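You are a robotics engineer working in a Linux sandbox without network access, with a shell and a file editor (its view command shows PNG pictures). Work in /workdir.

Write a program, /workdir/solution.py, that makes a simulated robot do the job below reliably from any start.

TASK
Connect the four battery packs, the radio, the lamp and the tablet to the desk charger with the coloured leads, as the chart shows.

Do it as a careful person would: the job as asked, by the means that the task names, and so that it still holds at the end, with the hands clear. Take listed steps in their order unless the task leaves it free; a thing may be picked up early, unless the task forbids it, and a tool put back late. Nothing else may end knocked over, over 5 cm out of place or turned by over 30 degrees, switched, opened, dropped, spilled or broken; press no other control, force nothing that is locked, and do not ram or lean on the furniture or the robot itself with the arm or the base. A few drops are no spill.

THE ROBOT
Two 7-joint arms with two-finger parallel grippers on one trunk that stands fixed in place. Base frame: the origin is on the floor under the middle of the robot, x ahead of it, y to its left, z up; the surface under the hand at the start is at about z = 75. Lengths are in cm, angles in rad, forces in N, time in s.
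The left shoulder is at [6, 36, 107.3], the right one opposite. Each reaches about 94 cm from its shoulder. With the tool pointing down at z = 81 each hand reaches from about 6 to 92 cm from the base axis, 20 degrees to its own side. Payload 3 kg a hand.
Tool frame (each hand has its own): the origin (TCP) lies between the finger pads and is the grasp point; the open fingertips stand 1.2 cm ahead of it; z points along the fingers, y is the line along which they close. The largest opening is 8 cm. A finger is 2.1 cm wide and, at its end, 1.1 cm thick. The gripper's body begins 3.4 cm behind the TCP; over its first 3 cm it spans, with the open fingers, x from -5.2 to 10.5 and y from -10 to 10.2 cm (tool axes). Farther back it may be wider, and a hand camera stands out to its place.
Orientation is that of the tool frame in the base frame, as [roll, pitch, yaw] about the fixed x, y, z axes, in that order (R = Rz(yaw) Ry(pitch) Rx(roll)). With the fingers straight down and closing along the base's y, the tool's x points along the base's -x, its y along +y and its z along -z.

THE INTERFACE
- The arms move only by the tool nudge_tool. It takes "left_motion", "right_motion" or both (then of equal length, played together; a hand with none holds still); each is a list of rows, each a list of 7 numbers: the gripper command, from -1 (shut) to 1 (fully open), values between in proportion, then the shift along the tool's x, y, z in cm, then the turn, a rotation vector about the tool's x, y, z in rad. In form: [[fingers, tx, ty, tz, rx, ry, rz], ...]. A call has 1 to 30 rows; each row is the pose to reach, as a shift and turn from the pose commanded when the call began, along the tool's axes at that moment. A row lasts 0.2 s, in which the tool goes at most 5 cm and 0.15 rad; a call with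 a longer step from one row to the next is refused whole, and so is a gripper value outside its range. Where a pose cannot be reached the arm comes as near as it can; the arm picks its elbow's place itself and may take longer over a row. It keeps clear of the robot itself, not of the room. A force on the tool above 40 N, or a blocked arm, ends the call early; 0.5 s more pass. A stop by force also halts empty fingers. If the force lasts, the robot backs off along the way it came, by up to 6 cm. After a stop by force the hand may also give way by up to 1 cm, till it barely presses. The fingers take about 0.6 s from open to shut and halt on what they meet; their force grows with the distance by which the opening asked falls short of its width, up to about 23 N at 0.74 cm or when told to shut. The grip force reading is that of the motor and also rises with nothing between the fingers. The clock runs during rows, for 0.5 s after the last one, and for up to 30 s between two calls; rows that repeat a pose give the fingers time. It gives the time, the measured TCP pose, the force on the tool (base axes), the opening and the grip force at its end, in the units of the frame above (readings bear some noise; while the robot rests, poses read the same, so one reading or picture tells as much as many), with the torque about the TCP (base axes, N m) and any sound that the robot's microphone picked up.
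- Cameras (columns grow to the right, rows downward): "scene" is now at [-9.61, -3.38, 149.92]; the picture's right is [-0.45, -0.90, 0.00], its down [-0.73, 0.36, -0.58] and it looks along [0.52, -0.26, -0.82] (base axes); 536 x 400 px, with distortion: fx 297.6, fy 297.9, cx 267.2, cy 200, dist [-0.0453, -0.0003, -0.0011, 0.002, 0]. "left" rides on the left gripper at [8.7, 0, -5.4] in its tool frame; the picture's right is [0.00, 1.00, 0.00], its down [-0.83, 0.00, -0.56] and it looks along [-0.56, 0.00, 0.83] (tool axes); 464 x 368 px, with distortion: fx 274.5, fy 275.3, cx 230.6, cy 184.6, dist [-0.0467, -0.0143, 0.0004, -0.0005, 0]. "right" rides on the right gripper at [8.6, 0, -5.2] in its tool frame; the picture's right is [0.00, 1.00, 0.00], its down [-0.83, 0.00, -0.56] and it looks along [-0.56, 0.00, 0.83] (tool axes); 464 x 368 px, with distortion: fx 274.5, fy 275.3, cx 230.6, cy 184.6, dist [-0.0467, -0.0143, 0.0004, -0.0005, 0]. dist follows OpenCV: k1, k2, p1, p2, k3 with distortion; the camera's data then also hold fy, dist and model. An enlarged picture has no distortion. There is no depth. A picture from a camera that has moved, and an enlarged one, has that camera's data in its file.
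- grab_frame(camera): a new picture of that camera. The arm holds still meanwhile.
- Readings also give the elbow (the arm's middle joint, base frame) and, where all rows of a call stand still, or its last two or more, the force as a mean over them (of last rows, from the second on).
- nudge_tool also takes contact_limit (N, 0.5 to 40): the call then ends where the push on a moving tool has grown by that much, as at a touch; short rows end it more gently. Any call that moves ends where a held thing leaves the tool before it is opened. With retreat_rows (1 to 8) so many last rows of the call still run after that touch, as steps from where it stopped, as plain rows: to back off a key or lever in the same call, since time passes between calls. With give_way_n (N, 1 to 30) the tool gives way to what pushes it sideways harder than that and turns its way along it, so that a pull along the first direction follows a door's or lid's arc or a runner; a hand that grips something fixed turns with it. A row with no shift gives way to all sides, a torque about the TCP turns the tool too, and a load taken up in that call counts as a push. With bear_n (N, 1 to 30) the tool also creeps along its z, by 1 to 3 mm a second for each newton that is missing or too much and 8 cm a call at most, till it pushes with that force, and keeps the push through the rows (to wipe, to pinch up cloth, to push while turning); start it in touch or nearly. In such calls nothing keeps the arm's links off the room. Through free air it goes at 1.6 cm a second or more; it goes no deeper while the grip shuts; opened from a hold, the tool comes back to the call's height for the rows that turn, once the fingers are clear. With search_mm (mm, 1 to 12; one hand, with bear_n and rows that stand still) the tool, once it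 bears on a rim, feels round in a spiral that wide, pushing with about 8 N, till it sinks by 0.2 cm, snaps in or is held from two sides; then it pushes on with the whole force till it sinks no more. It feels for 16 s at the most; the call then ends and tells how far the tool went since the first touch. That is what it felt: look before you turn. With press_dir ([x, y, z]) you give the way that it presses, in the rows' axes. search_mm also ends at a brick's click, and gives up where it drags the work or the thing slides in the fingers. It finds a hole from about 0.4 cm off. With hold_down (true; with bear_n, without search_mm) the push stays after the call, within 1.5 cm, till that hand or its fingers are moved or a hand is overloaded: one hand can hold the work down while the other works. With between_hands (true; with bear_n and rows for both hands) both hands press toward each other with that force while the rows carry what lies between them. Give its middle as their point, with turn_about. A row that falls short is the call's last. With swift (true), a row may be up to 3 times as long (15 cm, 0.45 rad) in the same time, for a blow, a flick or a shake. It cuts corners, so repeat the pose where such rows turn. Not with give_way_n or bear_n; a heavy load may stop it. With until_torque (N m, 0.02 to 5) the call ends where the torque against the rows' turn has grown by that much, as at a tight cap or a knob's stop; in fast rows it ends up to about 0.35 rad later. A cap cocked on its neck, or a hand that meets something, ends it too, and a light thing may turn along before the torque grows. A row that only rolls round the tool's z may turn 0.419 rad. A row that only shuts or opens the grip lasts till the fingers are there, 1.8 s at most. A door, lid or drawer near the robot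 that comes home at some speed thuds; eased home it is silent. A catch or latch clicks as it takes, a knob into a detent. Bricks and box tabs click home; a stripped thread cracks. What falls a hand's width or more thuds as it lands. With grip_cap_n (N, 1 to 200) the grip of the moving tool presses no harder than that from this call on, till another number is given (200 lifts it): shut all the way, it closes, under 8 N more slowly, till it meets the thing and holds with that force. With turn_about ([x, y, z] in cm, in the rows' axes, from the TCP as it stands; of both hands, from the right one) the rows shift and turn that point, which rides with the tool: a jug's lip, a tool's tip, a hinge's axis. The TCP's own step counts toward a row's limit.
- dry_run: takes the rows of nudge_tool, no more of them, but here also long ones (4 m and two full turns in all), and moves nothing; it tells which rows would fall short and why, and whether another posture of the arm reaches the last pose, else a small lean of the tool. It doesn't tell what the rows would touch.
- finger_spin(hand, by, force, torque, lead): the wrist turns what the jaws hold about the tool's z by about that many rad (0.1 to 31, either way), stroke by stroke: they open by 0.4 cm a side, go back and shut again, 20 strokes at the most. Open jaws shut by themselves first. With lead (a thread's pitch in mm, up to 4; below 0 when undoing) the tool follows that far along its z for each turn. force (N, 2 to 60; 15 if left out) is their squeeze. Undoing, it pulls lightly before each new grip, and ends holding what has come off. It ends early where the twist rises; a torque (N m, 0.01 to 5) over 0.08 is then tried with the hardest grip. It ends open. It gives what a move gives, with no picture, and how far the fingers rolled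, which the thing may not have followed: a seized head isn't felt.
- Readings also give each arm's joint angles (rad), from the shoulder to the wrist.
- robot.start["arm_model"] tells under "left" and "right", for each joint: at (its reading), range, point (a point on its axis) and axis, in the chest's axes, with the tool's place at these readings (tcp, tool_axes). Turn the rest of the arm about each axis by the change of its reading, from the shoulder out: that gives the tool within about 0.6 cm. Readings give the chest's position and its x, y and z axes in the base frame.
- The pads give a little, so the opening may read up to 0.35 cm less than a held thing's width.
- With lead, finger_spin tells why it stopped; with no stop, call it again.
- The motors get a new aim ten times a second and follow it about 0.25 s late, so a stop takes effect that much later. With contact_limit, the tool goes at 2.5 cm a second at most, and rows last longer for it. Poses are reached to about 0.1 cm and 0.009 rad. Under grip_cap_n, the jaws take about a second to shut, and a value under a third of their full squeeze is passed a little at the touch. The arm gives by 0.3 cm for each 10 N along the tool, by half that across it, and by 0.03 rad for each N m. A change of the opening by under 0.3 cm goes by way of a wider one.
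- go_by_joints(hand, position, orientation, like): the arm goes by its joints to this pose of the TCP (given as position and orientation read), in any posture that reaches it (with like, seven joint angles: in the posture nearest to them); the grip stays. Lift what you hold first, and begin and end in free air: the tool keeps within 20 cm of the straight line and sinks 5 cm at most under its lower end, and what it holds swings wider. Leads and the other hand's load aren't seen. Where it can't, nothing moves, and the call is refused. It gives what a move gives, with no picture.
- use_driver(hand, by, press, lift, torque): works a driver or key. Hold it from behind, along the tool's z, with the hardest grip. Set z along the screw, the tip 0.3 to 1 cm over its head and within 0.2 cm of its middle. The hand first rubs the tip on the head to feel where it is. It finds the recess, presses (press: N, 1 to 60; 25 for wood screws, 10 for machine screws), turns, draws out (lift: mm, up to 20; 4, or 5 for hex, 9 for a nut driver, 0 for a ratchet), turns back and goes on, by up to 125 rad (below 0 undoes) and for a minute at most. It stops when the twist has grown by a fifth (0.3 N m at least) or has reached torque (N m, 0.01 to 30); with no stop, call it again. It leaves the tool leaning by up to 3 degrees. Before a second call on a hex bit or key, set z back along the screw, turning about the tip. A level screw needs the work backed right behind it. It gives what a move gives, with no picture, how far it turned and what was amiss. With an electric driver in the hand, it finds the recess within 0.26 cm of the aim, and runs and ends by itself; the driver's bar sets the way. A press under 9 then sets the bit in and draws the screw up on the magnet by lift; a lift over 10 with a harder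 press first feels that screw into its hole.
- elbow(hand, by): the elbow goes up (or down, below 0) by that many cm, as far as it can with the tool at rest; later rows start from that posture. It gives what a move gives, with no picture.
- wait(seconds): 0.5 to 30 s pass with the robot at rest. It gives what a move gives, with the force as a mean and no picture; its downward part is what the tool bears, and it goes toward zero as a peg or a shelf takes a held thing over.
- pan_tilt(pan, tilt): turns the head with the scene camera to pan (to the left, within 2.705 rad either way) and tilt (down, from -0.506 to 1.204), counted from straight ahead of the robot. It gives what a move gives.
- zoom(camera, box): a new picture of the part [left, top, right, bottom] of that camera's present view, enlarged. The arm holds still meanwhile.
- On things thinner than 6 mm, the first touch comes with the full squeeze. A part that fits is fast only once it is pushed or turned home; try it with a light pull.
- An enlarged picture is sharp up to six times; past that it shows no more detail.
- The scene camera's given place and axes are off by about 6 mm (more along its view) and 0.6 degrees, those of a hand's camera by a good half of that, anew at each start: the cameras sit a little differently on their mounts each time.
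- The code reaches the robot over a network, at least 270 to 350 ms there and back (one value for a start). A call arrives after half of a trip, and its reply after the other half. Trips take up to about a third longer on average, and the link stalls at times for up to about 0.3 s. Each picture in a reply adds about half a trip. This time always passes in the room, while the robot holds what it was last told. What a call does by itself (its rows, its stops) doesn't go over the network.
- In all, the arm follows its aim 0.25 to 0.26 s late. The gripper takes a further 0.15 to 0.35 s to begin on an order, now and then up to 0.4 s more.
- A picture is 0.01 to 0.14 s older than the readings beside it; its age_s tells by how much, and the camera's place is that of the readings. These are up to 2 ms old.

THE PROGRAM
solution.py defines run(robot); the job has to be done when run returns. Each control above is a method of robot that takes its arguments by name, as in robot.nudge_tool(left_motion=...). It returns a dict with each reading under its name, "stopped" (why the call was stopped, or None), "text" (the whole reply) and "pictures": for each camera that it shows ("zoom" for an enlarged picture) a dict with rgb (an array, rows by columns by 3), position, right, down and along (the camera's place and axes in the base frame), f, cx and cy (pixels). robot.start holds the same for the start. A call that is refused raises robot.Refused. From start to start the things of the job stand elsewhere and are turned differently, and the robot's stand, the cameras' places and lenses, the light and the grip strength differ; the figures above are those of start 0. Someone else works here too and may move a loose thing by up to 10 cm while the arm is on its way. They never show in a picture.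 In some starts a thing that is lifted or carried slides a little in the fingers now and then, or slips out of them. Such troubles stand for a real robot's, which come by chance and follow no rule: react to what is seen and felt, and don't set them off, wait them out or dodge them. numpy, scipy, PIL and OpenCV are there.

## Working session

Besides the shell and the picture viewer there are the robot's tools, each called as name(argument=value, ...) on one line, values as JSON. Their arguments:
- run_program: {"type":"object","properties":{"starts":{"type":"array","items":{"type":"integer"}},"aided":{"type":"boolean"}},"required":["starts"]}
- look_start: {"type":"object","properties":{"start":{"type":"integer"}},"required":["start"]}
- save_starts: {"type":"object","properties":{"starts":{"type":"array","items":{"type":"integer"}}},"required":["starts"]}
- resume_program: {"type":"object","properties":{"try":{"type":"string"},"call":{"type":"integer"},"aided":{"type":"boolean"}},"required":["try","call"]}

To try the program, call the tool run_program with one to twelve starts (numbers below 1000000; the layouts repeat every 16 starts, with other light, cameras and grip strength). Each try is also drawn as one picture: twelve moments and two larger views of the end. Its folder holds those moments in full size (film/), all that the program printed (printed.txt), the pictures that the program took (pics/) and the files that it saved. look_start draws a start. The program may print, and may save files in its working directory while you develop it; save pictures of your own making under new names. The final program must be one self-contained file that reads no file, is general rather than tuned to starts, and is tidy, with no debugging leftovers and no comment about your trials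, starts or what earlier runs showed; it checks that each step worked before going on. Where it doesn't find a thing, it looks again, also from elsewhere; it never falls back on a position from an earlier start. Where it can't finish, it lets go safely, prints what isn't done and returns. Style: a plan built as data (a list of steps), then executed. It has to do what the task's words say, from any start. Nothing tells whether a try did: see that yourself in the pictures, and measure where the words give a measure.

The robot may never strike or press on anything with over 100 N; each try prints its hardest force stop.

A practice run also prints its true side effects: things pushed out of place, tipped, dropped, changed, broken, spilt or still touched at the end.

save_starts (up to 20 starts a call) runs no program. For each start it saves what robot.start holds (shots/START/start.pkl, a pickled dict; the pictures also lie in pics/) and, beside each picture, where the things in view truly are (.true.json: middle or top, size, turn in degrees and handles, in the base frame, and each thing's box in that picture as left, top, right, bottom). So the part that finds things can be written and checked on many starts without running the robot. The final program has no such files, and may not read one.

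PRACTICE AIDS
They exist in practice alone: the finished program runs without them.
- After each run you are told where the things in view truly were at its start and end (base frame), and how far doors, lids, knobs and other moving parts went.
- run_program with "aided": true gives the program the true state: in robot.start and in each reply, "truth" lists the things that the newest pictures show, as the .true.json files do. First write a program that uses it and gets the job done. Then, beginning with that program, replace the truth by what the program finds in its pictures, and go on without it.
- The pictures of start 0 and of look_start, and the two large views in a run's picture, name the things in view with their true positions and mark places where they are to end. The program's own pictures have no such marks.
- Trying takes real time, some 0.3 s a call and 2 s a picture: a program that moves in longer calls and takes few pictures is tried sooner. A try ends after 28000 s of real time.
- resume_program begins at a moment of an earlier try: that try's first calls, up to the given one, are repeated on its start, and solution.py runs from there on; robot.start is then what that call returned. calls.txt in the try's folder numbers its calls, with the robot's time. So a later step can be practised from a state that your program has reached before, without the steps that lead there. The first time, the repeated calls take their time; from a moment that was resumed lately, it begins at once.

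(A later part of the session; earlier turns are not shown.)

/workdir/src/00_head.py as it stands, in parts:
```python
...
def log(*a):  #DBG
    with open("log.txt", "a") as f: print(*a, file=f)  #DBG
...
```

```bash
cd /workdir; for s in 1 2 3 5 7 10 13 14; do echo "== $s"; grep -nE "TROUBLE|GAVE UP|pop|thud" runs/021_start$s/log.txt | cut -c1-120 | head -30; done
```

```text
== 1
176:TROUBLE the lead or the hand caught on something
201:TROUBLE the lead or the hand caught on something
222:TROUBLE something is under the fingers
239:TROUBLE something is under the fingers
254:TROUBLE in drag the hand didn't get over the plug
264:TROUBLE the plug lies out of the hand's reach
276:TROUBLE in drag the fingers don't hold it alone
308:TROUBLE the plug lies out of the hand's reach
314:TROUBLE in drag the hand didn't get over the plug
315:GAVE UP Step(action=<function Worker.plug_in at 0x7f3b769a47c0>, socket='pack 2') the hand didn't get over the plug
326:TROUBLE the hand didn't get over the plug
348:TROUBLE the lead or the hand caught on something
381:TROUBLE the lead or the hand caught on something
580:TROUBLE something is under the fingers
590:TROUBLE the plug lies out of the hand's reach
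672:TROUBLE the lead or the hand caught on something
853:TROUBLE the plug needs a better grip
854:    962s put_down [ 39.79 -52.2   79.15] [ 0.   -0.    0.45] err [-0.03 -0.21  0.07] F [0.0, 0.3, 0.1] w 1.2 q [-2.2
881:TROUBLE the plug needs a better grip
941:TROUBLE the plug needs a better grip
== 2
473:TROUBLE the plug isn't seen between the fingers
610:TROUBLE the plug needs a better grip
633:TROUBLE the fingers don't hold it alone
652:TROUBLE the fingers don't hold it alone
== 3
237:TROUBLE the plug lies out of the hand's reach
250:TROUBLE in drag the fingers don't hold it alone
399:TROUBLE the plug needs a better grip
520:TROUBLE the plug needs a better grip
645:TROUBLE the plug needs a better grip
702:TROUBLE the plug needs a better grip
723:TROUBLE something is under the fingers
739:TROUBLE something is under the fingers
762:TROUBLE in drag the hand didn't get over the plug
779:TROUBLE the hand didn't get over the plug
788:TROUBLE the hand didn't get over the plug
796:TROUBLE in drag the hand didn't get over the plug
807:TROUBLE the hand didn't get over the plug
808:GAVE UP Step(action=<function Worker.plug_in at 0x7f94ff2dc7c0>, socket='tablet') the hand didn't get over the plug
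973:GAVE UP Step(action=<function Worker.plug_in at 0x7f94ff2dc7c0>, socket='lamp') its plug wasn't found
1025:GAVE UP Step(action=<function Worker.plug_in at 0x7f94ff2dc7c0>, socket='tablet') its plug wasn't found
1077:GAVE UP Step(action=<function Worker.plug_in at 0x7f94ff2dc7c0>, socket='radio') its plug wasn't found
1232:GAVE UP Step(action=<function Worker.plug_in at 0x7f94ff2dc7c0>, socket='lamp') its plug wasn't found
1283:GAVE UP Step(action=<function Worker.plug_in at 0x7f94ff2dc7c0>, socket='tablet') its plug wasn't found
1334:GAVE UP Step(action=<function Worker.plug_in at 0x7f94ff2dc7c0>, socket='radio') its plug wasn't found
== 5
255:TROUBLE the lead or the hand caught on something
284:TROUBLE the plug needs a better grip
396:TROUBLE something is under the fingers
413:TROUBLE something is under the fingers
467:TROUBLE the plug needs a better grip
588:TROUBLE the lead or the hand caught on something
613:TROUBLE the lead or the hand caught on something
736:    892s carry [ 48.47 -63.4   82.75] [ 0.   -0.    0.15] err [-0.04 -0.23 -0.24] F [-1.1, 1.0, -0.3] w 1.33 q [0.2,
739:TROUBLE the plug isn't seen between the fingers
929:TROUBLE the plug lies out of the hand's reach
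== 7
293:TROUBLE something is under the fingers
310:TROUBLE something is under the fingers
369:TROUBLE the plug needs a better grip
490:TROUBLE the plug needs a better grip
662:TROUBLE something is under the fingers
== 10
295:TROUBLE the lead or the hand caught on something
317:TROUBLE the fingers don't hold it alone
336:TROUBLE the fingers don't hold it alone
369:TROUBLE the fingers don't hold it alone
388:TROUBLE the fingers don't hold it alone
625:TROUBLE the lead or the hand caught on something
648:TROUBLE the lead or the hand caught on something
670:TROUBLE the lead or the hand caught on something
693:TROUBLE the lead or the hand caught on something
718:TROUBLE the plug needs a better grip
743:TROUBLE the plug needs a better grip
748:GAVE UP Step(action=<function Worker.plug_in at 0x7f52f602c7c0>, socket='tablet') the plug needs a better grip
821:TROUBLE the hand didn't get over the plug
846:TROUBLE the lead or the hand caught on something
872:TROUBLE the lead or the hand caught on something
993:TROUBLE the plug needs a better grip
1019:TROUBLE the plug needs a better grip
== 13
268:TROUBLE the plug needs a better grip
438:TROUBLE the hand didn't get over the plug
449:TROUBLE the hand didn't get over the plug
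871:GAVE UP Step(action=<function Worker.plug_in at 0x7fc9eb1687c0>, socket='pack 3') its plug wasn't found
927:GAVE UP Step(action=<function Worker.plug_in at 0x7fc9eb1687c0>, socket='pack 4') its plug wasn't found
968:GAVE UP Step(action=<function Worker.plug_in at 0x7fc9eb1687c0>, socket='pack 1') its plug wasn't found
1022:GAVE UP Step(action=<function Worker.plug_in at 0x7fc9eb1687c0>, socket='pack 2') its plug wasn't found
1199:GAVE UP Step(action=<function Worker.plug_in at 0x7fc9eb1687c0>, socket='pack 3') its plug wasn't found
1255:GAVE UP Step(action=<function Worker.plug_in at 0x7fc9eb1687c0>, socket='pack 4') its plug wasn't found
1295:GAVE UP Step(action=<function Worker.plug_in at 0x7fc9eb1687c0>, socket='pack 1') its plug wasn't found
1350:GAVE UP Step(action=<function Worker.plug_in at 0x7fc9eb1687c0>, socket='pack 2') its plug wasn't found
== 14
347:TROUBLE the plug didn't snap in
612:TROUBLE the plug needs a better grip
635:TROUBLE the fingers don't hold it alone
```

View /workdir/runs/021_start3/film.png

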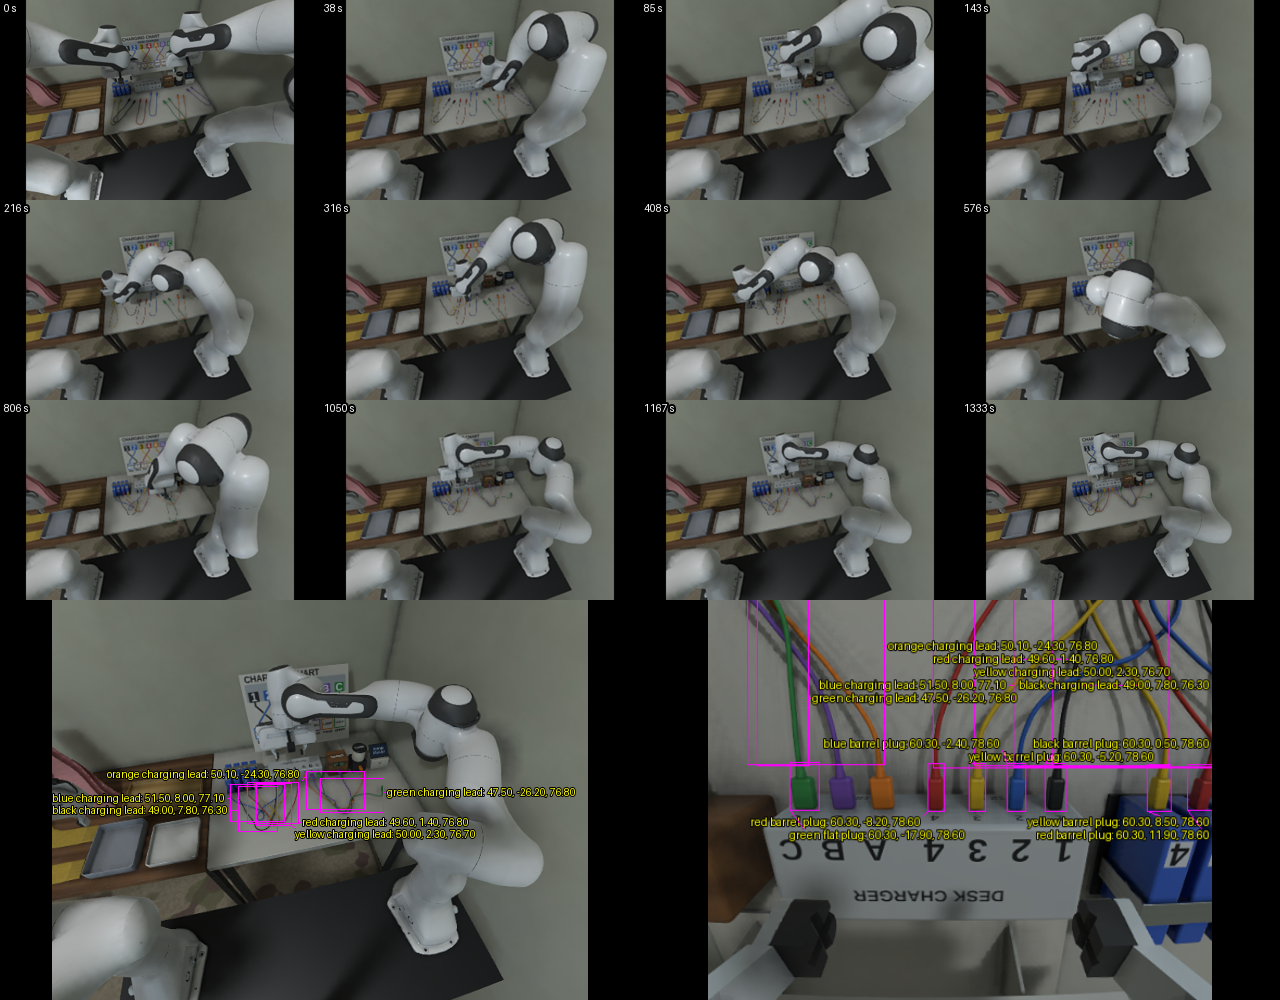

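```bash
cd /workdir && cat > lq.sh <<'E'
#!/bin/bash
sed -n "$2,$3p" runs/$1/log.txt | grep -vE " cand |PIC|found" | sed -E 's/<genexpr> //; s/ err \[[^]]*\]//; s/ F \[[^]]*\]//; s/ +/ /g; s/stopped in row ([0-9]+) \(right hand\): the force on the tool changed by as much as was asked; the commanded pose now ?l?/TOUCH \1/; s/stopped in row ([0-9]+) \(right hand\): /STOP \1 /; s/\[ /[/g; s/ \]/]/g; s/, /,/g' | cut -c1-${4:-210}
E
chmod +x lq.sh; ./lq.sh 021_start3 680 810 200; python - <<'E'
import pickle
s=pickle.load(open('/workdir/shots/0/start.pkl','rb'))
for j in s['arm_model']['right']['joints'] if 'joints' in s['arm_model']['right'] else s['arm_model']['right']: print(j)
E
```

```text
 858s let_go [58.69 -17.93 81.82] [0.01 -0.01 0.41] w 1.91 q [1.1,0.6,-0.5,2.3,1.2,0.1,-0.6] 
STEP deliver tablet green misses 0
 861s look_down [50.59 -23.45 91.77] [-0. -0. -0.25] w 8.01 q [1.5,0.3,-1.2,2.3,0.4,1.0,-0.1] 
 grasp green small [49.48 -23.1 75.47] ypr [0.29 0. 0.] m0.96 ([0.0,0.55,0.0,2.05,0.0,1.2,0.0],1.36)
 866s hover [47.56 -23.84 81.36] [0.29 -0. 0.56] w 2.46 q [1.3,0.4,-0.8,2.5,2.5,0.3,-2.2] 
 second look green small [49.48 -23.08 75.39] ypr [0.29 0.02 -0.] m0.92 green small [49.49 -23.08 75.37] ypr [0.29 0.04 -0.01] m0.92
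 grasp green small [49.48 -23.08 75.39] ypr [0.29 0.02 -0.] m0.92 ([0.0,0.55,0.0,2.05,0.0,1.2,0.0],1.36)
 870s close_on [47.56 -23.67 78.22] [0.29 -0. 0.56] w 2.46 q [1.3,0.5,-0.8,2.5,2.6,0.3,-2.2] 
 872s close_on [47.59 -23.7 76.76] [0.29 -0. 0.56] w 2.46 q [1.3,0.6,-0.8,2.5,2.6,0.4,-2.2] 
 874s settle [47.49 -23.7 76.67] [0.29 -0. 0.56] w 2.46 q [1.3,0.6,-0.8,2.5,2.6,0.4,-2.2] 
 touch off [-0.03 -0.03 -0.]
 876s close_on [47.5 -23.65 76.7] [0.28 0. 0.55] w 1.21 q [1.3,0.6,-0.8,2.5,2.6,0.4,-2.2] 
 878s pick [47.45 -23.7 78.49] [0.28 0. 0.55] w 1.21 q [1.3,0.5,-0.8,2.5,2.6,0.3,-2.2] 
 889s carry [48.26 -43.13 83.03] [-0. 0. -0.1] w 1.21 q [1.0,0.4,-1.0,2.5,0.6,0.6,-0.6] 
 held green small [49.11 -43.14 80.74] ypr [-0. 0.67 -0.01] m0.00 -> green small [49.07 -43.14 80.68] ypr [-0. 0.71 -0.01] m0.95 by [0.01 -0. -0.07]
 patch 0.41 lean 4
TROUBLE the plug needs a better grip
 894s put_down [47.7 -41.63 79.05] [-0.01 0. 0.46] w 1.21 q [0.7,0.4,-0.7,2.5,2.3,0.3,-2.1] 
 896s put_down [47.69 -41.51 76.87] [-0.01 0. 0.46] w 1.21 q [0.7,0.5,-0.7,2.5,2.4,0.3,-2.2] TOUCH 9 
 899s let_go [47.69 -41.52 76.87] [-0.01 0. 0.46] w 2.09 q [0.7,0.5,-0.7,2.5,2.4,0.3,-2.2] 
 901s let_go [46.74 -41.6 78.81] [-0.01 0. 0.46] w 2.09 q [0.8,0.4,-0.7,2.5,2.4,0.3,-2.2] 
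STEP deliver tablet green misses 0
 904s look_down [50.72 -41.48 91.83] [0. -0. -0.25] w 8.01 q [1.0,0.2,-1.1,2.4,0.2,1.0,-0.2] 
 grasp green small [50.26 -42.8 75.45] ypr [-0.4 0. 0.01] m0.95 ([0.0,0.55,0.0,2.05,0.0,1.2,0.0],1.26)
 910s hover [48.37 -41.94 81.36] [-0.4 0. 0.54] w 2.48 q [0.5,0.4,-0.6,2.8,0.0,-0.6,0.5] 
 second look green small [50.25 -42.76 75.62] ypr [-0.39 0.05 0.05] m0.79 green small [50.22 -42.75 75.68] ypr [-0.39 0.07 0.08] m0.80
 grasp green small [50.25 -42.76 75.62] ypr [-0.39 0.05 0.05] m0.79 ([0.0,0.55,0.0,2.05,0.0,1.2,0.0],1.26)
 914s close_on [48.43 -41.96 81.29] [-0.4 0. 0.54] w 2.48 q [0.5,0.4,-0.6,2.8,0.0,-0.6,0.5] ['right hand out of reach,approached as far as the arm can: row 2 (row 2: joint 6 at its end (1 is at the sh
 915s close_on [48.49 -41.97 80.84] [-0.4 0. 0.54] w 2.48 q [0.5,0.5,-0.5,2.8,0.0,-0.6,0.4] ['right hand out of reach,approached as far as the arm can: row 4 (row 4: joint 6 at its end (1 is at the sh
 touch off [0.14 0.02 4.17]
TROUBLE something is under the fingers
STEP deliver tablet green misses 1
 918s look_down [51.62 -42.25 91.71] [-0. 0. -0.25] w 8.02 q [0.6,0.1,-0.8,2.3,0.1,1.0,-0.2] 
 grasp green small [50.26 -42.77 75.46] ypr [-0.4 0.01 0.01] m0.95 ([0.0,0.55,0.0,2.05,0.0,2.0,-0.6],3.12)
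 924s hover [48.2 -42.53 81.3] [-0.41 0.01 0.55] w 3.36 q [0.5,0.4,-0.5,2.8,0.1,-0.6,0.4] 
 second look green small [50.22 -42.76 75.65] ypr [-0.39 0.06 0.05] m0.83 green small [50.19 -42.74 75.71] ypr [-0.39 0.09 0.1] m0.84
 grasp green small [50.22 -42.76 75.65] ypr [-0.39 0.06 0.05] m0.83 ([0.0,0.55,0.0,2.05,0.0,2.0,-0.6],3.12)
 926s close_on [48.21 -42.54 81.08] [-0.41 0.01 0.54] w 3.36 q [0.5,0.4,-0.6,2.8,0.0,-0.6,0.4] ['right hand out of reach,approached as far as the arm can: row 2 (row 2: joint 6 at its end (1 is at the
 928s close_on [48.27 -42.53 80.51] [-0.41 0.01 0.54] w 3.36 q [0.5,0.5,-0.5,2.8,0.0,-0.6,0.5] ['right hand out of reach,approached as far as the arm can: row 5 (row 5: joint 6 at its end (1 is at the
 touch off [0.17 -0. 3.84]
TROUBLE something is under the fingers
 931s look_down [44.86 -39.94 97.7] [-0. -0. -0.26] w 8.0 q [1.9,0.4,-2.1,2.5,0.4,1.1,-0.4] 
 grasp green cable [47.63 -41.67 75.2] ypr [-0.45 0. 0.] m0.00 ([0.0,0.3,0.0,1.4,0.0,1.2,0.0],1.33)
 grasp green cable [46.6 -41.39 75.2] ypr [-0.95 0. 0.] m0.00 ([0.0,0.0,0.0,1.4,0.0,1.2,0.3],1.62)
 grasp green cable [45.83 -40.64 75.2] ypr [-1.45 0. 0.] m0.00 ([0.0,0.0,0.0,1.4,0.0,1.2,0.3],1.41)
 grasp green cable [46.56 -37.02 75.2] ypr [1.19 0. 0.] m0.00 ([0.0,0.0,0.0,1.4,0.0,1.2,0.0],1.22)
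 grasp green cable [46.94 -36.1 75.2] ypr [1.19 0. 0.] m0.00 ([0.0,0.0,0.0,1.4,0.0,1.2,0.0],1.42)
 grasp green cable [47.42 -35.22 75.2] ypr [1.14 0. 0.] m0.00 ([0.0,0.0,0.0,1.4,0.0,1.2,0.0],1.62)
 grasp green cable [47.61 -34.22 75.2] ypr [1.24 0. 0.] m0.00 ([0.0,0.0,0.0,1.4,0.0,1.2,0.0],1.82)
 grasp green cable [47.94 -33.27 75.2] ypr [1.24 0. 0.] m0.00 ([0.0,0.0,0.0,1.4,0.0,1.2,0.0],2.02)
 grasp green cable [47.92 -32.24 75.2] ypr [1.39 0. 0.] m0.00 ([0.0,0.0,0.0,1.4,0.0,1.2,0.0],2.22)
 grasp green cable [47.86 -31.22 75.2] ypr [1.49 0. 0.] m0.00 ([0.0,0.0,0.0,1.4,0.0,1.2,0.0],2.42)
 grasp green cable [47.75 -33.02 75.2] ypr [-1.55 0. 0.] m0.00 ([0.0,0.0,0.0,1.4,0.0,1.2,-0.3],3.01)
 grasp green cable [47.74 -32.02 75.2] ypr [-1.55 0. 0.] m0.00 ([0.0,0.3,0.0,1.4,0.0,1.2,-0.3],4.65)
 grasp green cable [47.72 -31.02 75.2] ypr [-1.55 0. 0.] m0.00 ([0.2,0.3,0.0,1.4,0.0,1.2,0.0],5.77)
 grasp green cable [47.76 -30.01 75.2] ypr [-1.4 0. 0.] m0.00 ([0.0,0.3,0.0,1.4,0.0,1.2,0.0],6.32)
 grasp green cable [47.65 -29.01 75.2] ypr [-1.25 0. 0.] m0.00 ([0.2,0.3,0.0,1.4,0.0,1.2,0.0],8.68)
 grasp green cable [47.46 -28. 75.2] ypr [-0.9 0. 0.] m0.00 ([0.0,0.3,0.0,1.4,0.0,1.2,0.3],7.49)
 grasp green cable [46.96 -27.05 75.2] ypr [-0.4 0. 0.] m0.00 ([0.0,0.3,0.0,1.4,0.0,1.2,0.0],6.83)
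 grasp green cable [46.06 -26.59 75.2] ypr [-0.2 0. 0.] m0.00 ([0.0,0.3,0.0,1.4,0.0,1.2,0.3],6.73)
 drag 6.1000000000000005 [46.04 -38.32 76.3] -> [42.44 -33.03 75.] 1.5 1.2
 938s hover [45.88 -38.41 83.72] [1.14 -0. -0.02] w 1.58 q [2.0,-0.2,-2.1,2.7,-0.5,0.4,-0.9] STOP 15 the arm was blocked (forearm on something outside); the commanded pose is now ['the right forearm l
TROUBLE in drag the hand didn't get over the plug
STEP deliver tablet green misses 2
 943s look_down [48.23 -38.11 91.86] [-0. -0. -0.25] w 8.0 q [1.9,-0.0,-1.9,2.5,-0.0,0.9,-0.0] ['the right forearm leant on something,up to 11 N']
 946s look_down [51.42 -42.41 91.74] [-0. -0. -0.25] w 8.0 q [2.0,-0.2,-2.1,2.3,-0.2,1.0,0.0] 
 grasp green small [50.26 -42.78 75.45] ypr [-0.4 0. 0.01] m0.95 ([0.0,0.55,0.0,2.05,0.0,1.2,0.3],3.67)
 951s hover [48.89 -41.62 84.63] [-0.34 0.02 0.41] w 2.47 q [2.4,-0.2,-2.7,2.6,-1.8,0.1,1.8] STOP 10 the arm was blocked (forearm on something outside); the commanded pose is now ['the right forearm l
TROUBLE the hand didn't get over the plug
STEP deliver tablet green misses 3
 955s look_down [51.41 -42.47 91.65] [-0.01 0.01 -0.25] w 8.01 q [2.0,-0.2,-2.1,2.3,-0.2,1.0,0.1] ['the right forearm leant on something,up to 12 N']
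 grasp green small [50.25 -42.77 75.45] ypr [-0.4 0. 0.01] m0.95 ([0.0,0.55,0.0,2.05,0.0,1.2,0.3],2.82)
 960s hover [48.8 -40.71 84.63] [-0.34 0.03 0.41] w 2.54 q [2.4,-0.2,-2.7,2.6,-1.8,0.1,1.8] STOP 10 the arm was blocked (forearm on something outside); the commanded pose is now ['the right forearm le
TROUBLE the hand didn't get over the plug
 965s look_down [44.75 -40.09 97.85] [-0. 0. -0.25] w 7.98 q [2.3,0.3,-2.4,2.5,0.2,1.1,-0.2] 
 grasp green cable [47.62 -41.67 75.2] ypr [-0.45 0. 0.] m0.00 ([0.0,0.3,0.0,1.4,0.0,1.2,0.0],1.29)
 grasp green cable [46.6 -41.38 75.2] ypr [-0.9 0. 0.] m0.00 ([0.0,0.15,0.0,1.4,0.0,1.2,0.0],1.72)
 grasp green cable [45.82 -40.67 75.2] ypr [-1.35 0. 0.] m0.00 ([0.0,0.0,0.0,1.4,0.0,1.2,0.3],1.87)
 drag 3.0999999999999996 [46.36 -41.06 76.56] -> [44.44 -37.03 75.] -0.84 0.7
 971s hover [46.28 -39.65 84.09] [-0.42 0.01 0.27] w 1.61 q [2.1,-0.2,-2.4,2.7,-1.3,0.2,1.4] STOP 10 the arm was blocked (forearm on something outside); the commanded pose is now ['the right forearm l
TROUBLE in drag the hand didn't get over the plug
STEP deliver tablet green misses 4
 974s look_down [48.07 -39.34 89.76] [-0.1 0.03 -0.12] w 7.95 q [1.5,-0.2,-1.6,2.6,-0.3,0.7,0.3] STOP 8 the arm was blocked (forearm on something outside); the commanded pose is now t ['the right fore
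 grasp green small [50.38 -42.84 75.44] ypr [-0.39 -0. 0.] m0.93 ([0.0,0.55,0.0,2.05,0.0,1.2,0.3],3.45)
 978s hover [48.51 -40.85 85.48] [-0.3 0.03 0.33] w 2.45 q [2.1,-0.2,-2.4,2.7,-1.4,0.1,1.3] STOP 8 the arm was blocked (forearm on something outside); the commanded pose is now t ['the right forearm l
TROUBLE the hand didn't get over the plug
GAVE UP Step(action=<function Worker.plug_in at 0x7f94ff2dc7c0>,socket='tablet') the hand didn't get over the plug
 984s inspect [58.54 4.63 90.75] [-0.04 0.01 -0.17] w 8.0 q [2.9,-1.4,-1.6,1.5,-1.3,1.6,1.3] ['right hand out of reach,approached as far as the arm can: row 20 (row 20: joint 1 at its end (1 is at the
at
range
point
axis
slides
tcp
tool_axes
```

```bash
cd /workdir && cat kin.py | head -50; python - <<'E'
import pickle,numpy as np
s=pickle.load(open('/workdir/shots/0/start.pkl','rb'))
for k,v in s['arm_model']['right'].items(): print(k,v)
E
head -c 600 runs/021_start3/calls.txt; ls runs/021_start3; grep -h "leant\|blocked" runs/021_start1/log.txt | sed -E 's/ err \[[^]]*\]//; s/ F \[[^]]*\]//;s/ +/ /g' | cut -c1-170 | head -12
```

```text
import pickle,numpy as np
from scipy.spatial.transform import Rotation as Rot
from lib0 import ori
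M=pickle.load(open('shots/0/start.pkl','rb'))['arm_model']
def fk(h,q):
    m=M[h]; R=np.eye(3); t=np.array([0,0,107.28]); J=[]
    for a,p,d in zip(m['axis'],m['point'],q-np.array(m['at'])):
        a=np.array(a);p=np.array(p); J.append((R@a,R@p+t))
        Q=Rot.from_rotvec(a*d).as_matrix(); t=t+R@(p-Q@p); R=R@Q
    P=R@np.array(m['tcp'])+t
    return P,R@np.array(m['tool_axes']).T,np.array([np.r_[np.cross(a,P-p),a] for a,p in J]).T
def ik(h,p,R):
    q=np.array(M[h]['at']);W=np.array([1,1,1,30,30,30])
    for i in range(80):
        P,Q,J=fk(h,q); e=np.r_[p-P,Rot.from_matrix(R@Q.T).as_rotvec()]*W
        J=J*W[:,None]; J[:,2]*=0.3
        dq=J.T@np.linalg.solve(J@J.T+1*np.eye(6),e); dq[2]*=.3; q=q+dq/max(1,np.abs(dq).max()/.2)
    return q,np.linalg.norm(e)
if __name__=='__main__':
  for th in (0.25,0.35,0.5,0.6):
    print(th)
    for x in (36,42,48,55,72):
        print(x,[ (lambda q,e:f'{q[3]:.2f}/{q[5]:.2f}'+('!' if e>.1 else ''))(*ik('right',np.array([x,y,76.6 if x<55 else 79.5]),ori(0,th))) for y in (-60,-50,-36,-20,0,12,24)])
at [-0.27873, -0.5236, 0.01658, 2.61677, 0.0096, 1.04807, -0.26965]
range [[-2.86234, 2.86234], [-1.72788, 1.72788], [-2.86234, 2.86234], [0.10472, 3.03687], [-2.86234, 2.86234], [-0.57596, 3.12414], [-3.64774, 2.07694]]
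point [[6.0, -36.0, 0.0], [6.0, -36.0, 0.0], [-9.19, -31.65, 27.37], [-2.28, -33.49, 31.49], [33.79, -43.35, 19.47], [33.79, -43.35, 19.47], [42.27, -45.69, 8.78]]
axis [[0.0, 0.0, 1.0], [0.2752, 0.9614, 0.0], [-0.4806, 0.1376, 0.8661], [0.2613, 0.9652, -0.0083], [0.8353, -0.2304, -0.4991], [0.2659, 0.964, 0.0], [0.0001, 0.0, -1.0]]
slides [False, False, False, False, False, False, False]
tcp [42.27, -45.69, -1.22]
tool_axes [[-1.0, -0.0005, -0.0001], [-0.0005, 1.0, 0.0], [0.0001, 0.0, -1.0]]
1 3.8 s nudge_tool
2 5.8 s nudge_tool
3 6.2 s grab_frame
4 9.6 s nudge_tool
5 11.9 s nudge_tool
6 12.2 s zoom
7 15.1 s nudge_tool
8 15.4 s zoom
9 18.3 s nudge_tool
10 18.7 s zoom
11 21.1 s nudge_tool
12 21.5 s zoom
13 24.4 s nudge_tool
14 24.7 s zoom
15 27.8 s nudge_tool
16 28.1 s zoom
17 32.4 s nudge_tool
18 32.7 s zoom
19 35.2 s nudge_tool
20 35.6 s zoom
21 38.2 s nudge_tool
22 38.6 s zoom
23 40.7 s nudge_tool
24 41.0 s zoom
25 43.7 s nudge_tool
26 44.0 s zoom
27 46.3 s nudge_tool
28 46.7 s zoom
29 73.5 s nudge_tool
30 73.9 s zoom
31 78.4 s nudge_tool
32 78.8 s grab_frame
33 84.7 s nudge_toocalls.txt
desk.pkl
film
film.png
log.txt
pics
pics.pkl
printed.txt
solution.py
tint.pkl
 156s carry [ 26.23 -53.77 83. ] [ 0.01 -0. 0.11] w 1.0 q [-0.5, 0.2, -0.4, 2.7, -2.6, -0.3, 1.7] stopped in row 10 (right hand): the arm was blocked (forearm on somethin
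 164s put_down [ 35.64 -46.42 79.73] [0. 0.01 0.43] w 1.0 q [-2.0, 0.7, 1.1, 2.8, -2.4, 0.3, 1.3] stopped in row 13 (right hand): the arm was blocked (forearm on somethin
 166s put_down [ 35.62 -46.49 79.65] [0.01 0.01 0.43] w 1.0 q [-2.0, 0.7, 1.1, 2.8, -2.4, 0.3, 1.3] stopped in row 2 (right hand): the arm was blocked (forearm on somethi
 166s let_go [ 35.57 -46.49 79.63] [0. 0.02 0.42] w 1.88 q [-2.0, 0.7, 1.1, 2.8, -2.4, 0.3, 1.3] stopped in row 1 (right hand): the arm was blocked (forearm on something 
 168s let_go [ 35.48 -46.37 79.62] [0.01 0.01 0.42] w 1.88 q [-2.0, 0.7, 1.1, 2.8, -2.4, 0.3, 1.3] stopped in row 2 (right hand): the arm was blocked (forearm on somethin
 170s look_down [ 36.03 -46.4 84.59] [0. 0.01 0.31] w 7.97 q [-2.0, 0.2, 1.3, 2.8, -1.9, -0.1, 1.1] ["right hand out of reach, approached as far as the arm can: row 4 (ro
 181s close_on [ 35.84 -46.16 76.95] [-0.39 -0. 0.35] w 2.3 q [-1.8, 0.7, 1.0, 2.8, -2.3, 0.5, 1.7] stopped in row 9 (right hand): the arm was blocked (forearm on somethi
 183s close_on [ 35.83 -46.09 77.06] [-0.39 -0. 0.35] w 1.02 q [-1.8, 0.7, 1.0, 2.8, -2.3, 0.5, 1.7] ['the right forearm leant on something, up to 5 N', 'hardest press of
 199s put_down [ 35.76 -46. 77.06] [-0. -0. 0.31] w 1.02 q [-1.8, 0.7, 1.0, 2.8, -2.2, 0.3, 1.2] stopped in row 9 (right hand): the force on the tool changed by as much a
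 201s let_go [ 35.73 -45.95 77.07] [-0. -0. 0.3] w 1.87 q [-1.8, 0.7, 1.0, 2.8, -2.2, 0.3, 1.2] stopped in row 3 (right hand): the arm was blocked (forearm on something o
 203s let_go [ 35.64 -46.01 76.98] [-0.01 -0. 0.3 ] w 1.87 q [-1.8, 0.7, 1.0, 2.8, -2.3, 0.3, 1.3] stopped in row 2 (right hand): the arm was blocked (forearm on somethin
 203s look_down [ 35.55 -46.11 76.93] [-0. -0. 0.3] w 3.98 q [-1.8, 0.6, 0.9, 2.8, -2.3, 0.3, 1.3] stopped in row 1 (right hand): the arm was blocked (forearm on somethin
```

```bash
cd /workdir && ./lq.sh 021_start1 135 392 170 | grep -v "cable \[" | grep -vE "second look|settle|touch off"
```

```text
 grasp blue round [53.19 -20.41 75.57] ypr [0.05 0.01 -0.02] m0.92 ([0.0,0.35,0.0,1.85,0.0,1.2,0.0],0.0)
 grasp blue round [54.78 -25.53 75.59] ypr [-1.1 0. 0.] m0.00 None
ENDS blue [(0.8,[('port 2',-20.5),('pack 1',-24.5)]),(7.0,[('pack 1',-24.5),('port 2',-20.5)]),(5.8,[('port 2',-24.5),('pack 1',-20.5)]),(7.2,[('pack 1',-20.5),('port 2',
 grasp purple flat [54.51 -47.22 75.49] ypr [-0.16 -0.02 0.02] m0.93 ([0.0,0.35,0.0,2.05,0.0,1.2,0.0],0.1)
 grasp purple small [53.37 -52.6 75.49] ypr [-0.8 0. 0.] m0.00 ([0.45,0.48,0.0,2.05,0.0,1.2,-0.3],2.88)
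 grasp purple small [53.71 -51.96 75.5] ypr [-0.16 -0.01 0.01] m0.91 ([0.0,0.48,0.0,1.85,0.0,1.2,0.0],0.1)
 grasp purple flat [54.51 -47.22 75.47] ypr [-0.16 0. 0.] m0.00 ([0.0,0.35,0.0,2.05,0.0,1.2,0.0],0.1)
ENDS purple [(4.1,[('port B',-47.0),('radio',-51.8)]),(5.9,[('radio',-51.8),('port B',-47.0)])]
 grasp black round [55.68 -5.67 75.59] ypr [0.44 -0. -0.02] m0.94 ([-0.3,0.48,0.0,2.05,0.0,1.2,0.0],1.11)
 grasp black round [57.64 -10.02 75.6] ypr [0.45 0. 0.] m0.00 None
 grasp black round [57.64 -10.02 75.61] ypr [0.45 -0. -0.01] m0.90 None
 grasp black round [55.68 -5.67 75.59] ypr [0.44 0. 0.] m0.00 ([-0.3,0.48,0.0,2.05,0.0,1.2,0.0],1.11)
 grasp black round [57.64 -10.02 75.61] ypr [0.45 -0. -0.01] m0.90 None
 grasp black round [55.68 -5.67 75.59] ypr [0.44 0. 0.] m0.00 ([-0.3,0.48,0.0,2.05,0.0,1.2,0.0],1.11)
 grasp black round [55.68 -5.67 75.59] ypr [0.44 -0. -0.02] m0.94 ([-0.3,0.48,0.0,2.05,0.0,1.2,0.0],1.11)
 grasp black round [57.68 -10.1 75.6] ypr [0.37 0. 0.] m0.00 None
ENDS black [(8.1,[('port 1',-6.2),('pack 2',-10.5)]),(53.1,[('pack 2',-10.5),('port 1',-6.2)]),(51.1,[('port 1',-10.5),('pack 2',-6.2)]),(6.1,[('pack 2',-6.2),('port 1',-
ORDER ('black','green','blue','red','yellow','purple','orange') {('black','red'): 2.5,('green','purple'): 0.5,('green','orange'): 3.4,('blue','red'): 3.0,('blue','yellow'
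PLAN [('plu','pack 2'),('plu','port 1'),('plu','port C'),('plu','tablet'),('set','pack 4'),('plu','port 2'),('plu','pack 1'),('plu','port 4'),('plu','pack 3'),('plu','pac
STEP deliver pack 2 black misses 0
 112s look_down [51.35 -6.19 91.67] [0. -0. -0.25] w 8.0 q [-0.0,0.4,0.6,2.1,-0.1,1.0,0.6] 
 grasp black round [55.61 -5.74 75.65] ypr [0.46 -0. 0.09] m0.85 ([-0.3,0.48,0.0,2.3,0.0,1.2,0.0],1.14)
 117s hover [53.31 -6.54 81.2] [0.17 -0. 0.48] w 2.87 q [0.5,0.5,-0.1,2.2,-1.6,0.1,1.9] 
 grasp black round [55.63 -5.74 75.62] ypr [0.47 -0.05 0.16] m0.86 ([-0.3,0.48,0.0,2.3,0.0,1.2,0.0],1.14)
 120s close_on [53.53 -6.47 78.21] [0.17 -0. 0.48] w 2.87 q [0.5,0.6,-0.1,2.1,-1.8,0.1,2.0] 
 122s close_on [53.41 -6.46 76.75] [0.17 -0. 0.48] w 2.87 q [0.4,0.6,0.1,2.1,-1.8,0.2,2.1] 
 126s close_on [53.56 -6.53 76.69] [0.17 0. 0.48] w 1.0 q [0.4,0.6,0.1,2.1,-1.9,0.2,2.1] 
 129s pick [49.56 -6.61 78.52] [0.17 0. 0.49] w 1.0 q [0.1,0.5,0.4,2.3,-1.9,0.3,2.1] 
 grasp black round [57.72 -10.03 75.66] ypr [0.39 0. 0.] m0.00 None
 149s carry [32.18 -43.09 83.02] [0.05 -0. 0.21] w 1.0 q [-0.9,0.1,0.3,2.8,-2.3,-0.1,1.6] 
 156s carry [26.23 -53.77 83.] [0.01 -0. 0.11] w 1.0 q [-0.5,0.2,-0.4,2.7,-2.6,-0.3,1.7] STOP 10 the arm was blocked (forearm on something outside); the commanded pose is
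TROUBLE the lead or the hand caught on something
 164s put_down [35.64 -46.42 79.73] [0. 0.01 0.43] w 1.0 q [-2.0,0.7,1.1,2.8,-2.4,0.3,1.3] STOP 13 the arm was blocked (forearm on something outside); the commanded pose 
 166s put_down [35.62 -46.49 79.65] [0.01 0.01 0.43] w 1.0 q [-2.0,0.7,1.1,2.8,-2.4,0.3,1.3] STOP 2 the arm was blocked (forearm on something outside); the commanded pose
 166s let_go [35.57 -46.49 79.63] [0. 0.02 0.42] w 1.88 q [-2.0,0.7,1.1,2.8,-2.4,0.3,1.3] STOP 1 the arm was blocked (forearm on something outside); the commanded pose is
 168s let_go [35.48 -46.37 79.62] [0.01 0.01 0.42] w 1.88 q [-2.0,0.7,1.1,2.8,-2.4,0.3,1.3] STOP 2 the arm was blocked (forearm on something outside); the commanded pose 
STEP deliver pack 2 black misses 0
 170s look_down [36.03 -46.4 84.59] [0. 0.01 0.31] w 7.97 q [-2.0,0.2,1.3,2.8,-1.9,-0.1,1.1] ["right hand out of reach,approached as far as the arm can: row 4 (row 4: the
 grasp black round [37.44 -46.78 75.66] ypr [-0.38 -0. -0.04] m0.88 ([0.0,0.35,0.0,1.85,0.0,1.2,0.0],0.0)
 174s hover [35.81 -46.26 81.1] [-0.38 -0. 0.35] w 2.3 q [-2.0,0.5,1.2,2.9,-2.2,0.3,1.7] ['hardest press of base,trunk or arm so far: 48 N']
 grasp black round [37.66 -46.78 75.54] ypr [-0.39 -0.05 -0.08] m0.84 ([0.0,0.35,0.0,1.85,0.0,1.2,0.0],0.0)
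 176s close_on [36.02 -46.19 78.09] [-0.39 0. 0.35] w 2.3 q [-1.9,0.6,1.1,2.8,-2.3,0.5,1.7] ['hardest press of base,trunk or arm so far: 48 N']
 181s close_on [35.84 -46.16 76.95] [-0.39 -0. 0.35] w 2.3 q [-1.8,0.7,1.0,2.8,-2.3,0.5,1.7] STOP 9 the arm was blocked (forearm on something outside); the commanded pose
 183s close_on [35.83 -46.09 77.06] [-0.39 -0. 0.35] w 1.02 q [-1.8,0.7,1.0,2.8,-2.3,0.5,1.7] ['the right forearm leant on something,up to 5 N','hardest press of base,tru
 185s pick [35.83 -46.17 78.83] [-0.39 -0. 0.35] w 1.02 q [-1.9,0.6,1.1,2.8,-2.3,0.4,1.7] ['hardest press of base,trunk or arm so far: 67 N']
 grasp black round [57.72 -10.03 75.66] ypr [0.39 0. 0.] m0.00 None
 191s carry [31.15 -50.66 83.24] [-0.22 0.01 0.24] w 1.02 q [-2.0,0.1,1.1,2.9,-1.9,-0.1,1.1] ["right hand out of reach,approached as far as the arm can: row 8 (row 8: the
TROUBLE the lead or the hand caught on something
 196s put_down [35.8 -46.09 78.97] [-0. 0. 0.3] w 1.02 q [-1.8,0.6,1.0,2.8,-2.2,0.3,1.2] ['hardest press of base,trunk or arm so far: 67 N']
 199s put_down [35.76 -46. 77.06] [-0. -0. 0.31] w 1.02 q [-1.8,0.7,1.0,2.8,-2.2,0.3,1.2] TOUCH 9 ['the right forearm leant on something,up to 44 N','hardest press of bas
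 201s let_go [35.73 -45.95 77.07] [-0. -0. 0.3] w 1.87 q [-1.8,0.7,1.0,2.8,-2.2,0.3,1.2] STOP 3 the arm was blocked (forearm on something outside); the commanded pose is 
 203s let_go [35.64 -46.01 76.98] [-0.01 -0. 0.3] w 1.87 q [-1.8,0.7,1.0,2.8,-2.3,0.3,1.3] STOP 2 the arm was blocked (forearm on something outside); the commanded pose i
STEP deliver pack 2 black misses 0
 203s look_down [35.55 -46.11 76.93] [-0. -0. 0.3] w 3.98 q [-1.8,0.6,0.9,2.8,-2.3,0.3,1.3] STOP 1 the arm was blocked (forearm on something outside); the commanded pose 
 grasp black round [36.96 -46.31 75.64] ypr [-0.22 -0.01 0.01] m0.87 ([0.0,0.35,0.0,1.85,0.0,1.2,0.0],0.09)
 207s hover [35.1 -45.8 81.] [-0.22 0. 0.35] w 2.32 q [-2.0,0.5,1.2,2.9,-2.2,0.3,1.5] ['hardest press of base,trunk or arm so far: 67 N']
 grasp black round [37.64 -46.35 75.52] ypr [-0.23 -0.06 -0.] m0.88 ([0.0,0.35,0.0,1.85,0.0,1.2,0.3],0.37)
 210s close_on [35.97 -45.57 78.05] [-0.24 0. 0.35] w 2.32 q [-1.9,0.6,1.1,2.8,-2.3,0.4,1.6] ['hardest press of base,trunk or arm so far: 67 N']
 213s close_on [35.74 -45.64 77.21] [-0.24 0.01 0.35] w 2.32 q [-1.8,0.7,1.0,2.8,-2.3,0.5,1.6] STOP 7 the arm was blocked (forearm on something outside); the commanded po
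TROUBLE something is under the fingers
STEP deliver pack 2 black misses 1
 215s look_down [35.68 -45.63 77.22] [-0.24 0.01 0.35] w 8.0 q [-1.8,0.6,1.0,2.8,-2.4,0.4,1.7] STOP 1 the arm was blocked; the commanded pose is now the measured one ['th
 grasp black round [37.96 -46.52 75.5] ypr [-0.27 -0.02 -0.] m0.84 ([0.0,0.48,0.0,1.85,0.0,1.2,-0.3],2.56)
 218s hover [36.24 -46.49 81.11] [-0.27 0. 0.48] w 2.23 q [-2.1,0.6,1.3,2.9,-2.5,0.4,1.7] ['hardest press of base,trunk or arm so far: 80 N']
 grasp black round [37.78 -46.39 75.48] ypr [-0.24 -0.04 -0.01] m0.85 ([0.0,0.48,0.0,1.85,0.0,1.2,-0.3],3.68)
 222s close_on [35.85 -46.31 78.98] [-0.25 0. 0.48] w 2.23 q [-2.0,0.7,1.1,2.8,-2.6,0.5,1.8] STOP 5 the arm was blocked (forearm on something outside); the commanded pose
 224s close_on [35.94 -46.19 78.62] [-0.24 0. 0.48] w 2.23 q [-1.9,0.6,1.1,2.8,-2.6,0.5,1.8] STOP 4 the arm was blocked (forearm on something outside); the commanded pose
TROUBLE something is under the fingers
 226s look_down [35.29 -45.87 85.9] [-0.19 0.02 0.33] w 7.94 q [-2.8,0.1,2.1,2.9,-2.1,-0.1,1.6] ['right hand out of reach,approached as far as the arm can: row 4 (row 4: 
 drag 6.15 [32.36 -42.99 76.34] -> [27.52 -37.99 75.04] -0.72 1.2
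 229s hover [35.24 -45.86 85.9] [-0.2 0.02 0.33] w 1.54 q [-2.8,0.1,2.1,2.9,-2.1,-0.1,1.6] ["right hand out of reach,approached as far as the arm can: row 2 (row 2: the a
TROUBLE in drag the hand didn't get over the plug
STEP deliver pack 2 black misses 2
 231s look_down [35.24 -45.86 85.9] [-0.2 0.02 0.33] w 8.01 q [-2.8,0.1,2.1,2.9,-2.1,-0.1,1.6] ['right hand out of reach,approached as far as the arm can: row 2 (row 2: j
 grasp black round [33.38 -45.29 75.62] ypr [2.87 0.06 0.07] m0.69 None
TROUBLE the plug lies out of the hand's reach
 233s look_down [35.24 -45.86 85.9] [-0.2 0.02 0.33] w 8.01 q [-2.8,0.1,2.1,2.9,-2.1,-0.1,1.6] ['right hand out of reach,approached as far as the arm can: row 2 (row 2: j
 drag 4.15 [38.61 -46.31 76.34] -> [27.52 -39.99 75.04] 1.5 0.9
 238s hover [38.38 -46.35 80.93] [-0.17 -0. -0.] w 1.62 q [-2.7,-0.6,2.2,2.4,-2.2,-0.6,2.0] ['hardest press of base,trunk or arm so far: 80 N']
 240s close_on [38.47 -46.42 77.84] [-0.17 -0. -0.] w 1.62 q [-2.8,-0.6,2.3,2.5,-2.0,-0.5,1.8] ['hardest press of base,trunk or arm so far: 80 N']
 242s close_on [38.47 -46.34 76.27] [-0.17 -0. -0.] w 1.62 q [-2.8,-0.7,2.3,2.5,-1.9,-0.5,1.7] ['hardest press of base,trunk or arm so far: 80 N']
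 245s close_on [38.47 -46.33 76.27] [-0.16 -0. -0.] w 0.99 q [-2.8,-0.7,2.3,2.5,-1.9,-0.5,1.7] ['hardest press of base,trunk or arm so far: 80 N']
 247s close_on [38.47 -46.33 76.28] [-0.16 -0. -0.] w 1.96 q [-2.8,-0.7,2.3,2.5,-1.9,-0.5,1.7] ['hardest press of base,trunk or arm so far: 80 N']
TROUBLE in drag the fingers don't hold it alone
STEP deliver pack 2 black misses 3
 248s look_down [38.43 -46.43 82.23] [-0.16 -0. 0.01] w 8.02 q [-2.7,-0.5,2.2,2.4,-2.3,-0.6,2.1] ['right hand out of reach,approached as far as the arm can: row 3 (row 3:
 251s look_down [38.37 -46.39 82.84] [-0.16 0. 0.01] w 8.02 q [-2.6,-0.5,2.1,2.4,-2.3,-0.6,2.1] ['right hand out of reach,approached as far as the arm can: row 2 (row 2: 
 253s look_down [38.35 -46.2 83.01] [-0.16 -0. 0.02] w 8.02 q [-2.6,-0.5,2.1,2.4,-2.3,-0.6,2.1] ['right hand out of reach,approached as far as the arm can: row 2 (row 2: 
 255s look_down [38.3 -45.69 83.15] [-0.16 -0. 0.02] w 8.02 q [-2.6,-0.5,2.1,2.5,-2.3,-0.6,2.1] ['right hand out of reach,approached as far as the arm can: row 2 (row 2: 
 257s look_down [38.23 -45.69 83.24] [-0.15 -0. 0.02] w 8.02 q [-2.6,-0.5,2.1,2.5,-2.3,-0.6,2.1] ['right hand out of reach,approached as far as the arm can: row 2 (row 2:
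 grasp black round [34.28 -45.38 75.63] ypr [2.88 0.04 -0.01] m0.77 None
TROUBLE the plug lies out of the hand's reach
 260s look_down [38.23 -45.8 83.34] [-0.15 -0. 0.02] w 8.02 q [-2.6,-0.5,2.1,2.5,-2.3,-0.6,2.1] ['right hand out of reach,approached as far as the arm can: row 2 (row 2: 
 drag 3.1500000000000004 [38.41 -46.71 76.34] -> [27.52 -45.99 75.04] -1.5 0.8
 263s hover [38.11 -46.06 83.06] [-0.21 -0. 0.03] w 1.63 q [-2.6,-0.5,2.1,2.5,-2.2,-0.6,2.1] ['right hand out of reach,approached as far as the arm can: row 3 (row 3: joi
TROUBLE in drag the hand didn't get over the plug
GAVE UP Step(action=<function Worker.plug_in at 0x7f3b769a47c0>,socket='pack 2') the hand didn't get over the plug
STEP deliver port 1 black misses 0
 265s look_down [38.02 -46.02 83.08] [-0.21 -0. 0.03] w 8.01 q [-2.6,-0.5,2.1,2.5,-2.2,-0.6,2.1] ['right hand out of reach,approached as far as the arm can: row 2 (row 2:
 grasp black round [37.59 -46.26 75.59] ypr [-0.24 -0.01 0.] m0.89 ([0.0,0.2,0.0,1.85,0.45,1.2,-0.3],0.84)
 268s hover [35.68 -46.03 82.08] [-0.24 0. 0.19] w 2.28 q [-2.9,-0.2,2.2,2.8,-1.6,-0.2,1.3] ["right hand out of reach,approached as far as the arm can: row 4 (row 4: the 
TROUBLE the hand didn't get over the plug
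STEP deliver port 1 black misses 1
 270s look_down [36.6 -46.1 85.83] [-0.17 0.01 0.06] w 8.0 q [-2.4,-0.4,1.9,2.5,-2.3,-0.6,2.1] ['right hand out of reach,approached as far as the arm can: row 4 (row 4: j
 grasp black round [37.55 -46.25 75.6] ypr [-0.24 -0.01 -0.] m0.89 ([0.0,0.0,0.0,2.05,0.45,2.0,-0.6],2.6)
 274s hover [35.39 -46.39 81.35] [-0.24 0. 0.] w 3.14 q [-2.6,-0.5,2.1,2.6,-2.1,-0.6,1.9] ['hardest press of base,trunk or arm so far: 80 N']
 grasp black round [37.55 -46.2 75.64] ypr [-0.23 -0.02 0.01] m0.87 ([0.0,0.0,0.0,2.05,0.45,2.0,-0.6],2.62)
 277s close_on [35.4 -46.39 78.35] [-0.23 0. -0.] w 3.14 q [-2.7,-0.6,2.2,2.6,-2.0,-0.5,1.8] ['hardest press of base,trunk or arm so far: 80 N']
 280s close_on [35.32 -46.35 76.73] [-0.23 0. -0.] w 3.14 q [-2.8,-0.6,2.3,2.6,-1.9,-0.5,1.7] ['hardest press of base,trunk or arm so far: 80 N']
 283s close_on [35.43 -46.3 76.86] [-0.23 -0. -0.] w 0.97 q [-2.8,-0.6,2.3,2.6,-1.9,-0.5,1.7] ['hardest press of base,trunk or arm so far: 80 N']
 285s pick [35.43 -46.35 78.64] [-0.23 -0. -0.] w 0.97 q [-2.7,-0.6,2.2,2.6,-2.0,-0.5,1.8] ['hardest press of base,trunk or arm so far: 80 N']
 grasp black round [35.82 -46.85 75.7] ypr [-1.21 0. 0.] m0.00 ([0.3,0.2,0.0,2.05,0.45,1.2,0.3],2.51)
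 291s carry [37.71 -37.07 82.89] [-0.15 -0.01 0.06] w 0.97 q [-2.2,-0.5,1.9,2.6,-2.0,-0.6,2.1] ['right hand out of reach,approached as far as the arm can: row 10 (row 10:
TROUBLE the lead or the hand caught on something
 294s put_down [35.55 -34. 82.85] [-0.06 -0.01 0.03] w 0.97 q [-2.0,-0.5,1.9,2.7,-2.1,-0.6,2.1] ['right hand out of reach,approached as far as the arm can: row 5 (row 5: 
 299s put_down [35.6 -34.07 76.85] [-0.06 -0. 0.03] w 0.97 q [-2.4,-0.6,2.2,2.7,-1.7,-0.4,1.7] TOUCH 23['hardest press of base,trunk or arm so far: 80 N']
 301s let_go [35.6 -34.07 76.85] [-0.06 -0. 0.03] w 1.88 q [-2.4,-0.6,2.2,2.7,-1.7,-0.4,1.7] ['hardest press of base,trunk or arm so far: 80 N']
 303s let_go [35.49 -34.08 79.1] [-0.06 -0. 0.03] w 1.88 q [-2.2,-0.5,2.1,2.7,-1.8,-0.5,1.9] ['hardest press of base,trunk or arm so far: 80 N']
STEP deliver port 1 black misses 0
 305s look_down [35.55 -34.25 83.02] [-0.06 -0. 0.03] w 7.96 q [-2.0,-0.5,1.9,2.7,-2.1,-0.6,2.1] ['right hand out of reach,approached as far as the arm can: row 3 (row 3:
 307s look_down [35.49 -34.11 83.05] [-0.06 -0. 0.03] w 7.96 q [-2.0,-0.5,1.9,2.7,-2.1,-0.6,2.1] ['right hand out of reach,approached as far as the arm can: row 2 (row 2:
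 grasp black round [39.9 -18.34 75.57] ypr [1.04 -0.01 -0.06] m0.86 ([0.0,0.2,0.0,1.85,0.45,1.2,0.0],1.16)
 313s hover [39.05 -19.97 81.49] [1.04 -0. 0.2] w 2.31 q [-2.3,-0.4,2.4,2.5,-1.9,-0.4,1.2] ['hardest press of base,trunk or arm so far: 80 N']
 grasp black round [39.93 -18.48 75.68] ypr [0.97 -0.02 -0.15] m0.76 ([0.0,0.2,0.0,1.85,0.45,1.2,0.0],1.26)
 316s close_on [38.87 -19.96 78.6] [0.97 -0. 0.2] w 2.31 q [-2.3,-0.4,2.5,2.6,-1.6,-0.4,0.9] ['hardest press of base,trunk or arm so far: 80 N']
 319s close_on [38.9 -20. 77.04] [0.97 -0. 0.2] w 2.31 q [-2.3,-0.5,2.5,2.6,-1.4,-0.4,0.7] ['hardest press of base,trunk or arm so far: 80 N']
 322s close_on [38.9 -20. 77.04] [0.97 -0. 0.2] w 0.96 q [-2.3,-0.5,2.5,2.6,-1.4,-0.4,0.7] ['hardest press of base,trunk or arm so far: 80 N']
 324s pick [39.03 -20.09 78.72] [0.97 -0. 0.2] w 0.96 q [-2.3,-0.4,2.5,2.6,-1.6,-0.4,0.9] ['hardest press of base,trunk or arm so far: 80 N']
 grasp black round [38.67 -34.32 75.6] ypr [-0.36 0. 0.] m0.00 ([0.0,0.2,0.0,1.85,0.45,1.2,0.0],1.14)
 328s carry [40.69 -17.93 82.96] [0.6 -0.04 0.1] w 0.96 q [-2.0,-0.5,2.3,2.3,-2.2,-0.6,2.1] ['right hand out of reach,approached as far as the arm can: row 8 (row 8: join
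TROUBLE the lead or the hand caught on something
 331s put_down [35.55 -19.07 82.95] [0.21 -0.01 0.15] w 0.96 q [-1.5,-0.6,1.8,2.6,-1.8,-0.6,2.1] ['right hand out of reach,approached as far as the arm can: row 6 (row 6:
 336s put_down [35.51 -19.09 77.16] [0.21 -0.01 0.15] w 0.96 q [-1.9,-0.5,2.2,2.7,-1.3,-0.4,1.5] TOUCH 21['hardest press of base,trunk or arm so far: 80 N']
 338s let_go [35.43 -19.05 77.17] [0.21 -0.01 0.15] w 1.87 q [-1.9,-0.5,2.2,2.7,-1.3,-0.4,1.5] ['hardest press of base,trunk or arm so far: 80 N']
 340s let_go [35.08 -19.14 79.42] [0.21 -0.01 0.15] w 1.87 q [-1.9,-0.4,2.2,2.7,-1.7,-0.3,1.8] ['hardest press of base,trunk or arm so far: 80 N']
STEP deliver port 1 black misses 0
 341s look_down [35.17 -19.09 83.16] [0.21 -0.02 0.15] w 7.95 q [-1.5,-0.6,1.8,2.7,-1.8,-0.6,2.1] ['right hand out of reach,approached as far as the arm can: row 3 (row 3
```

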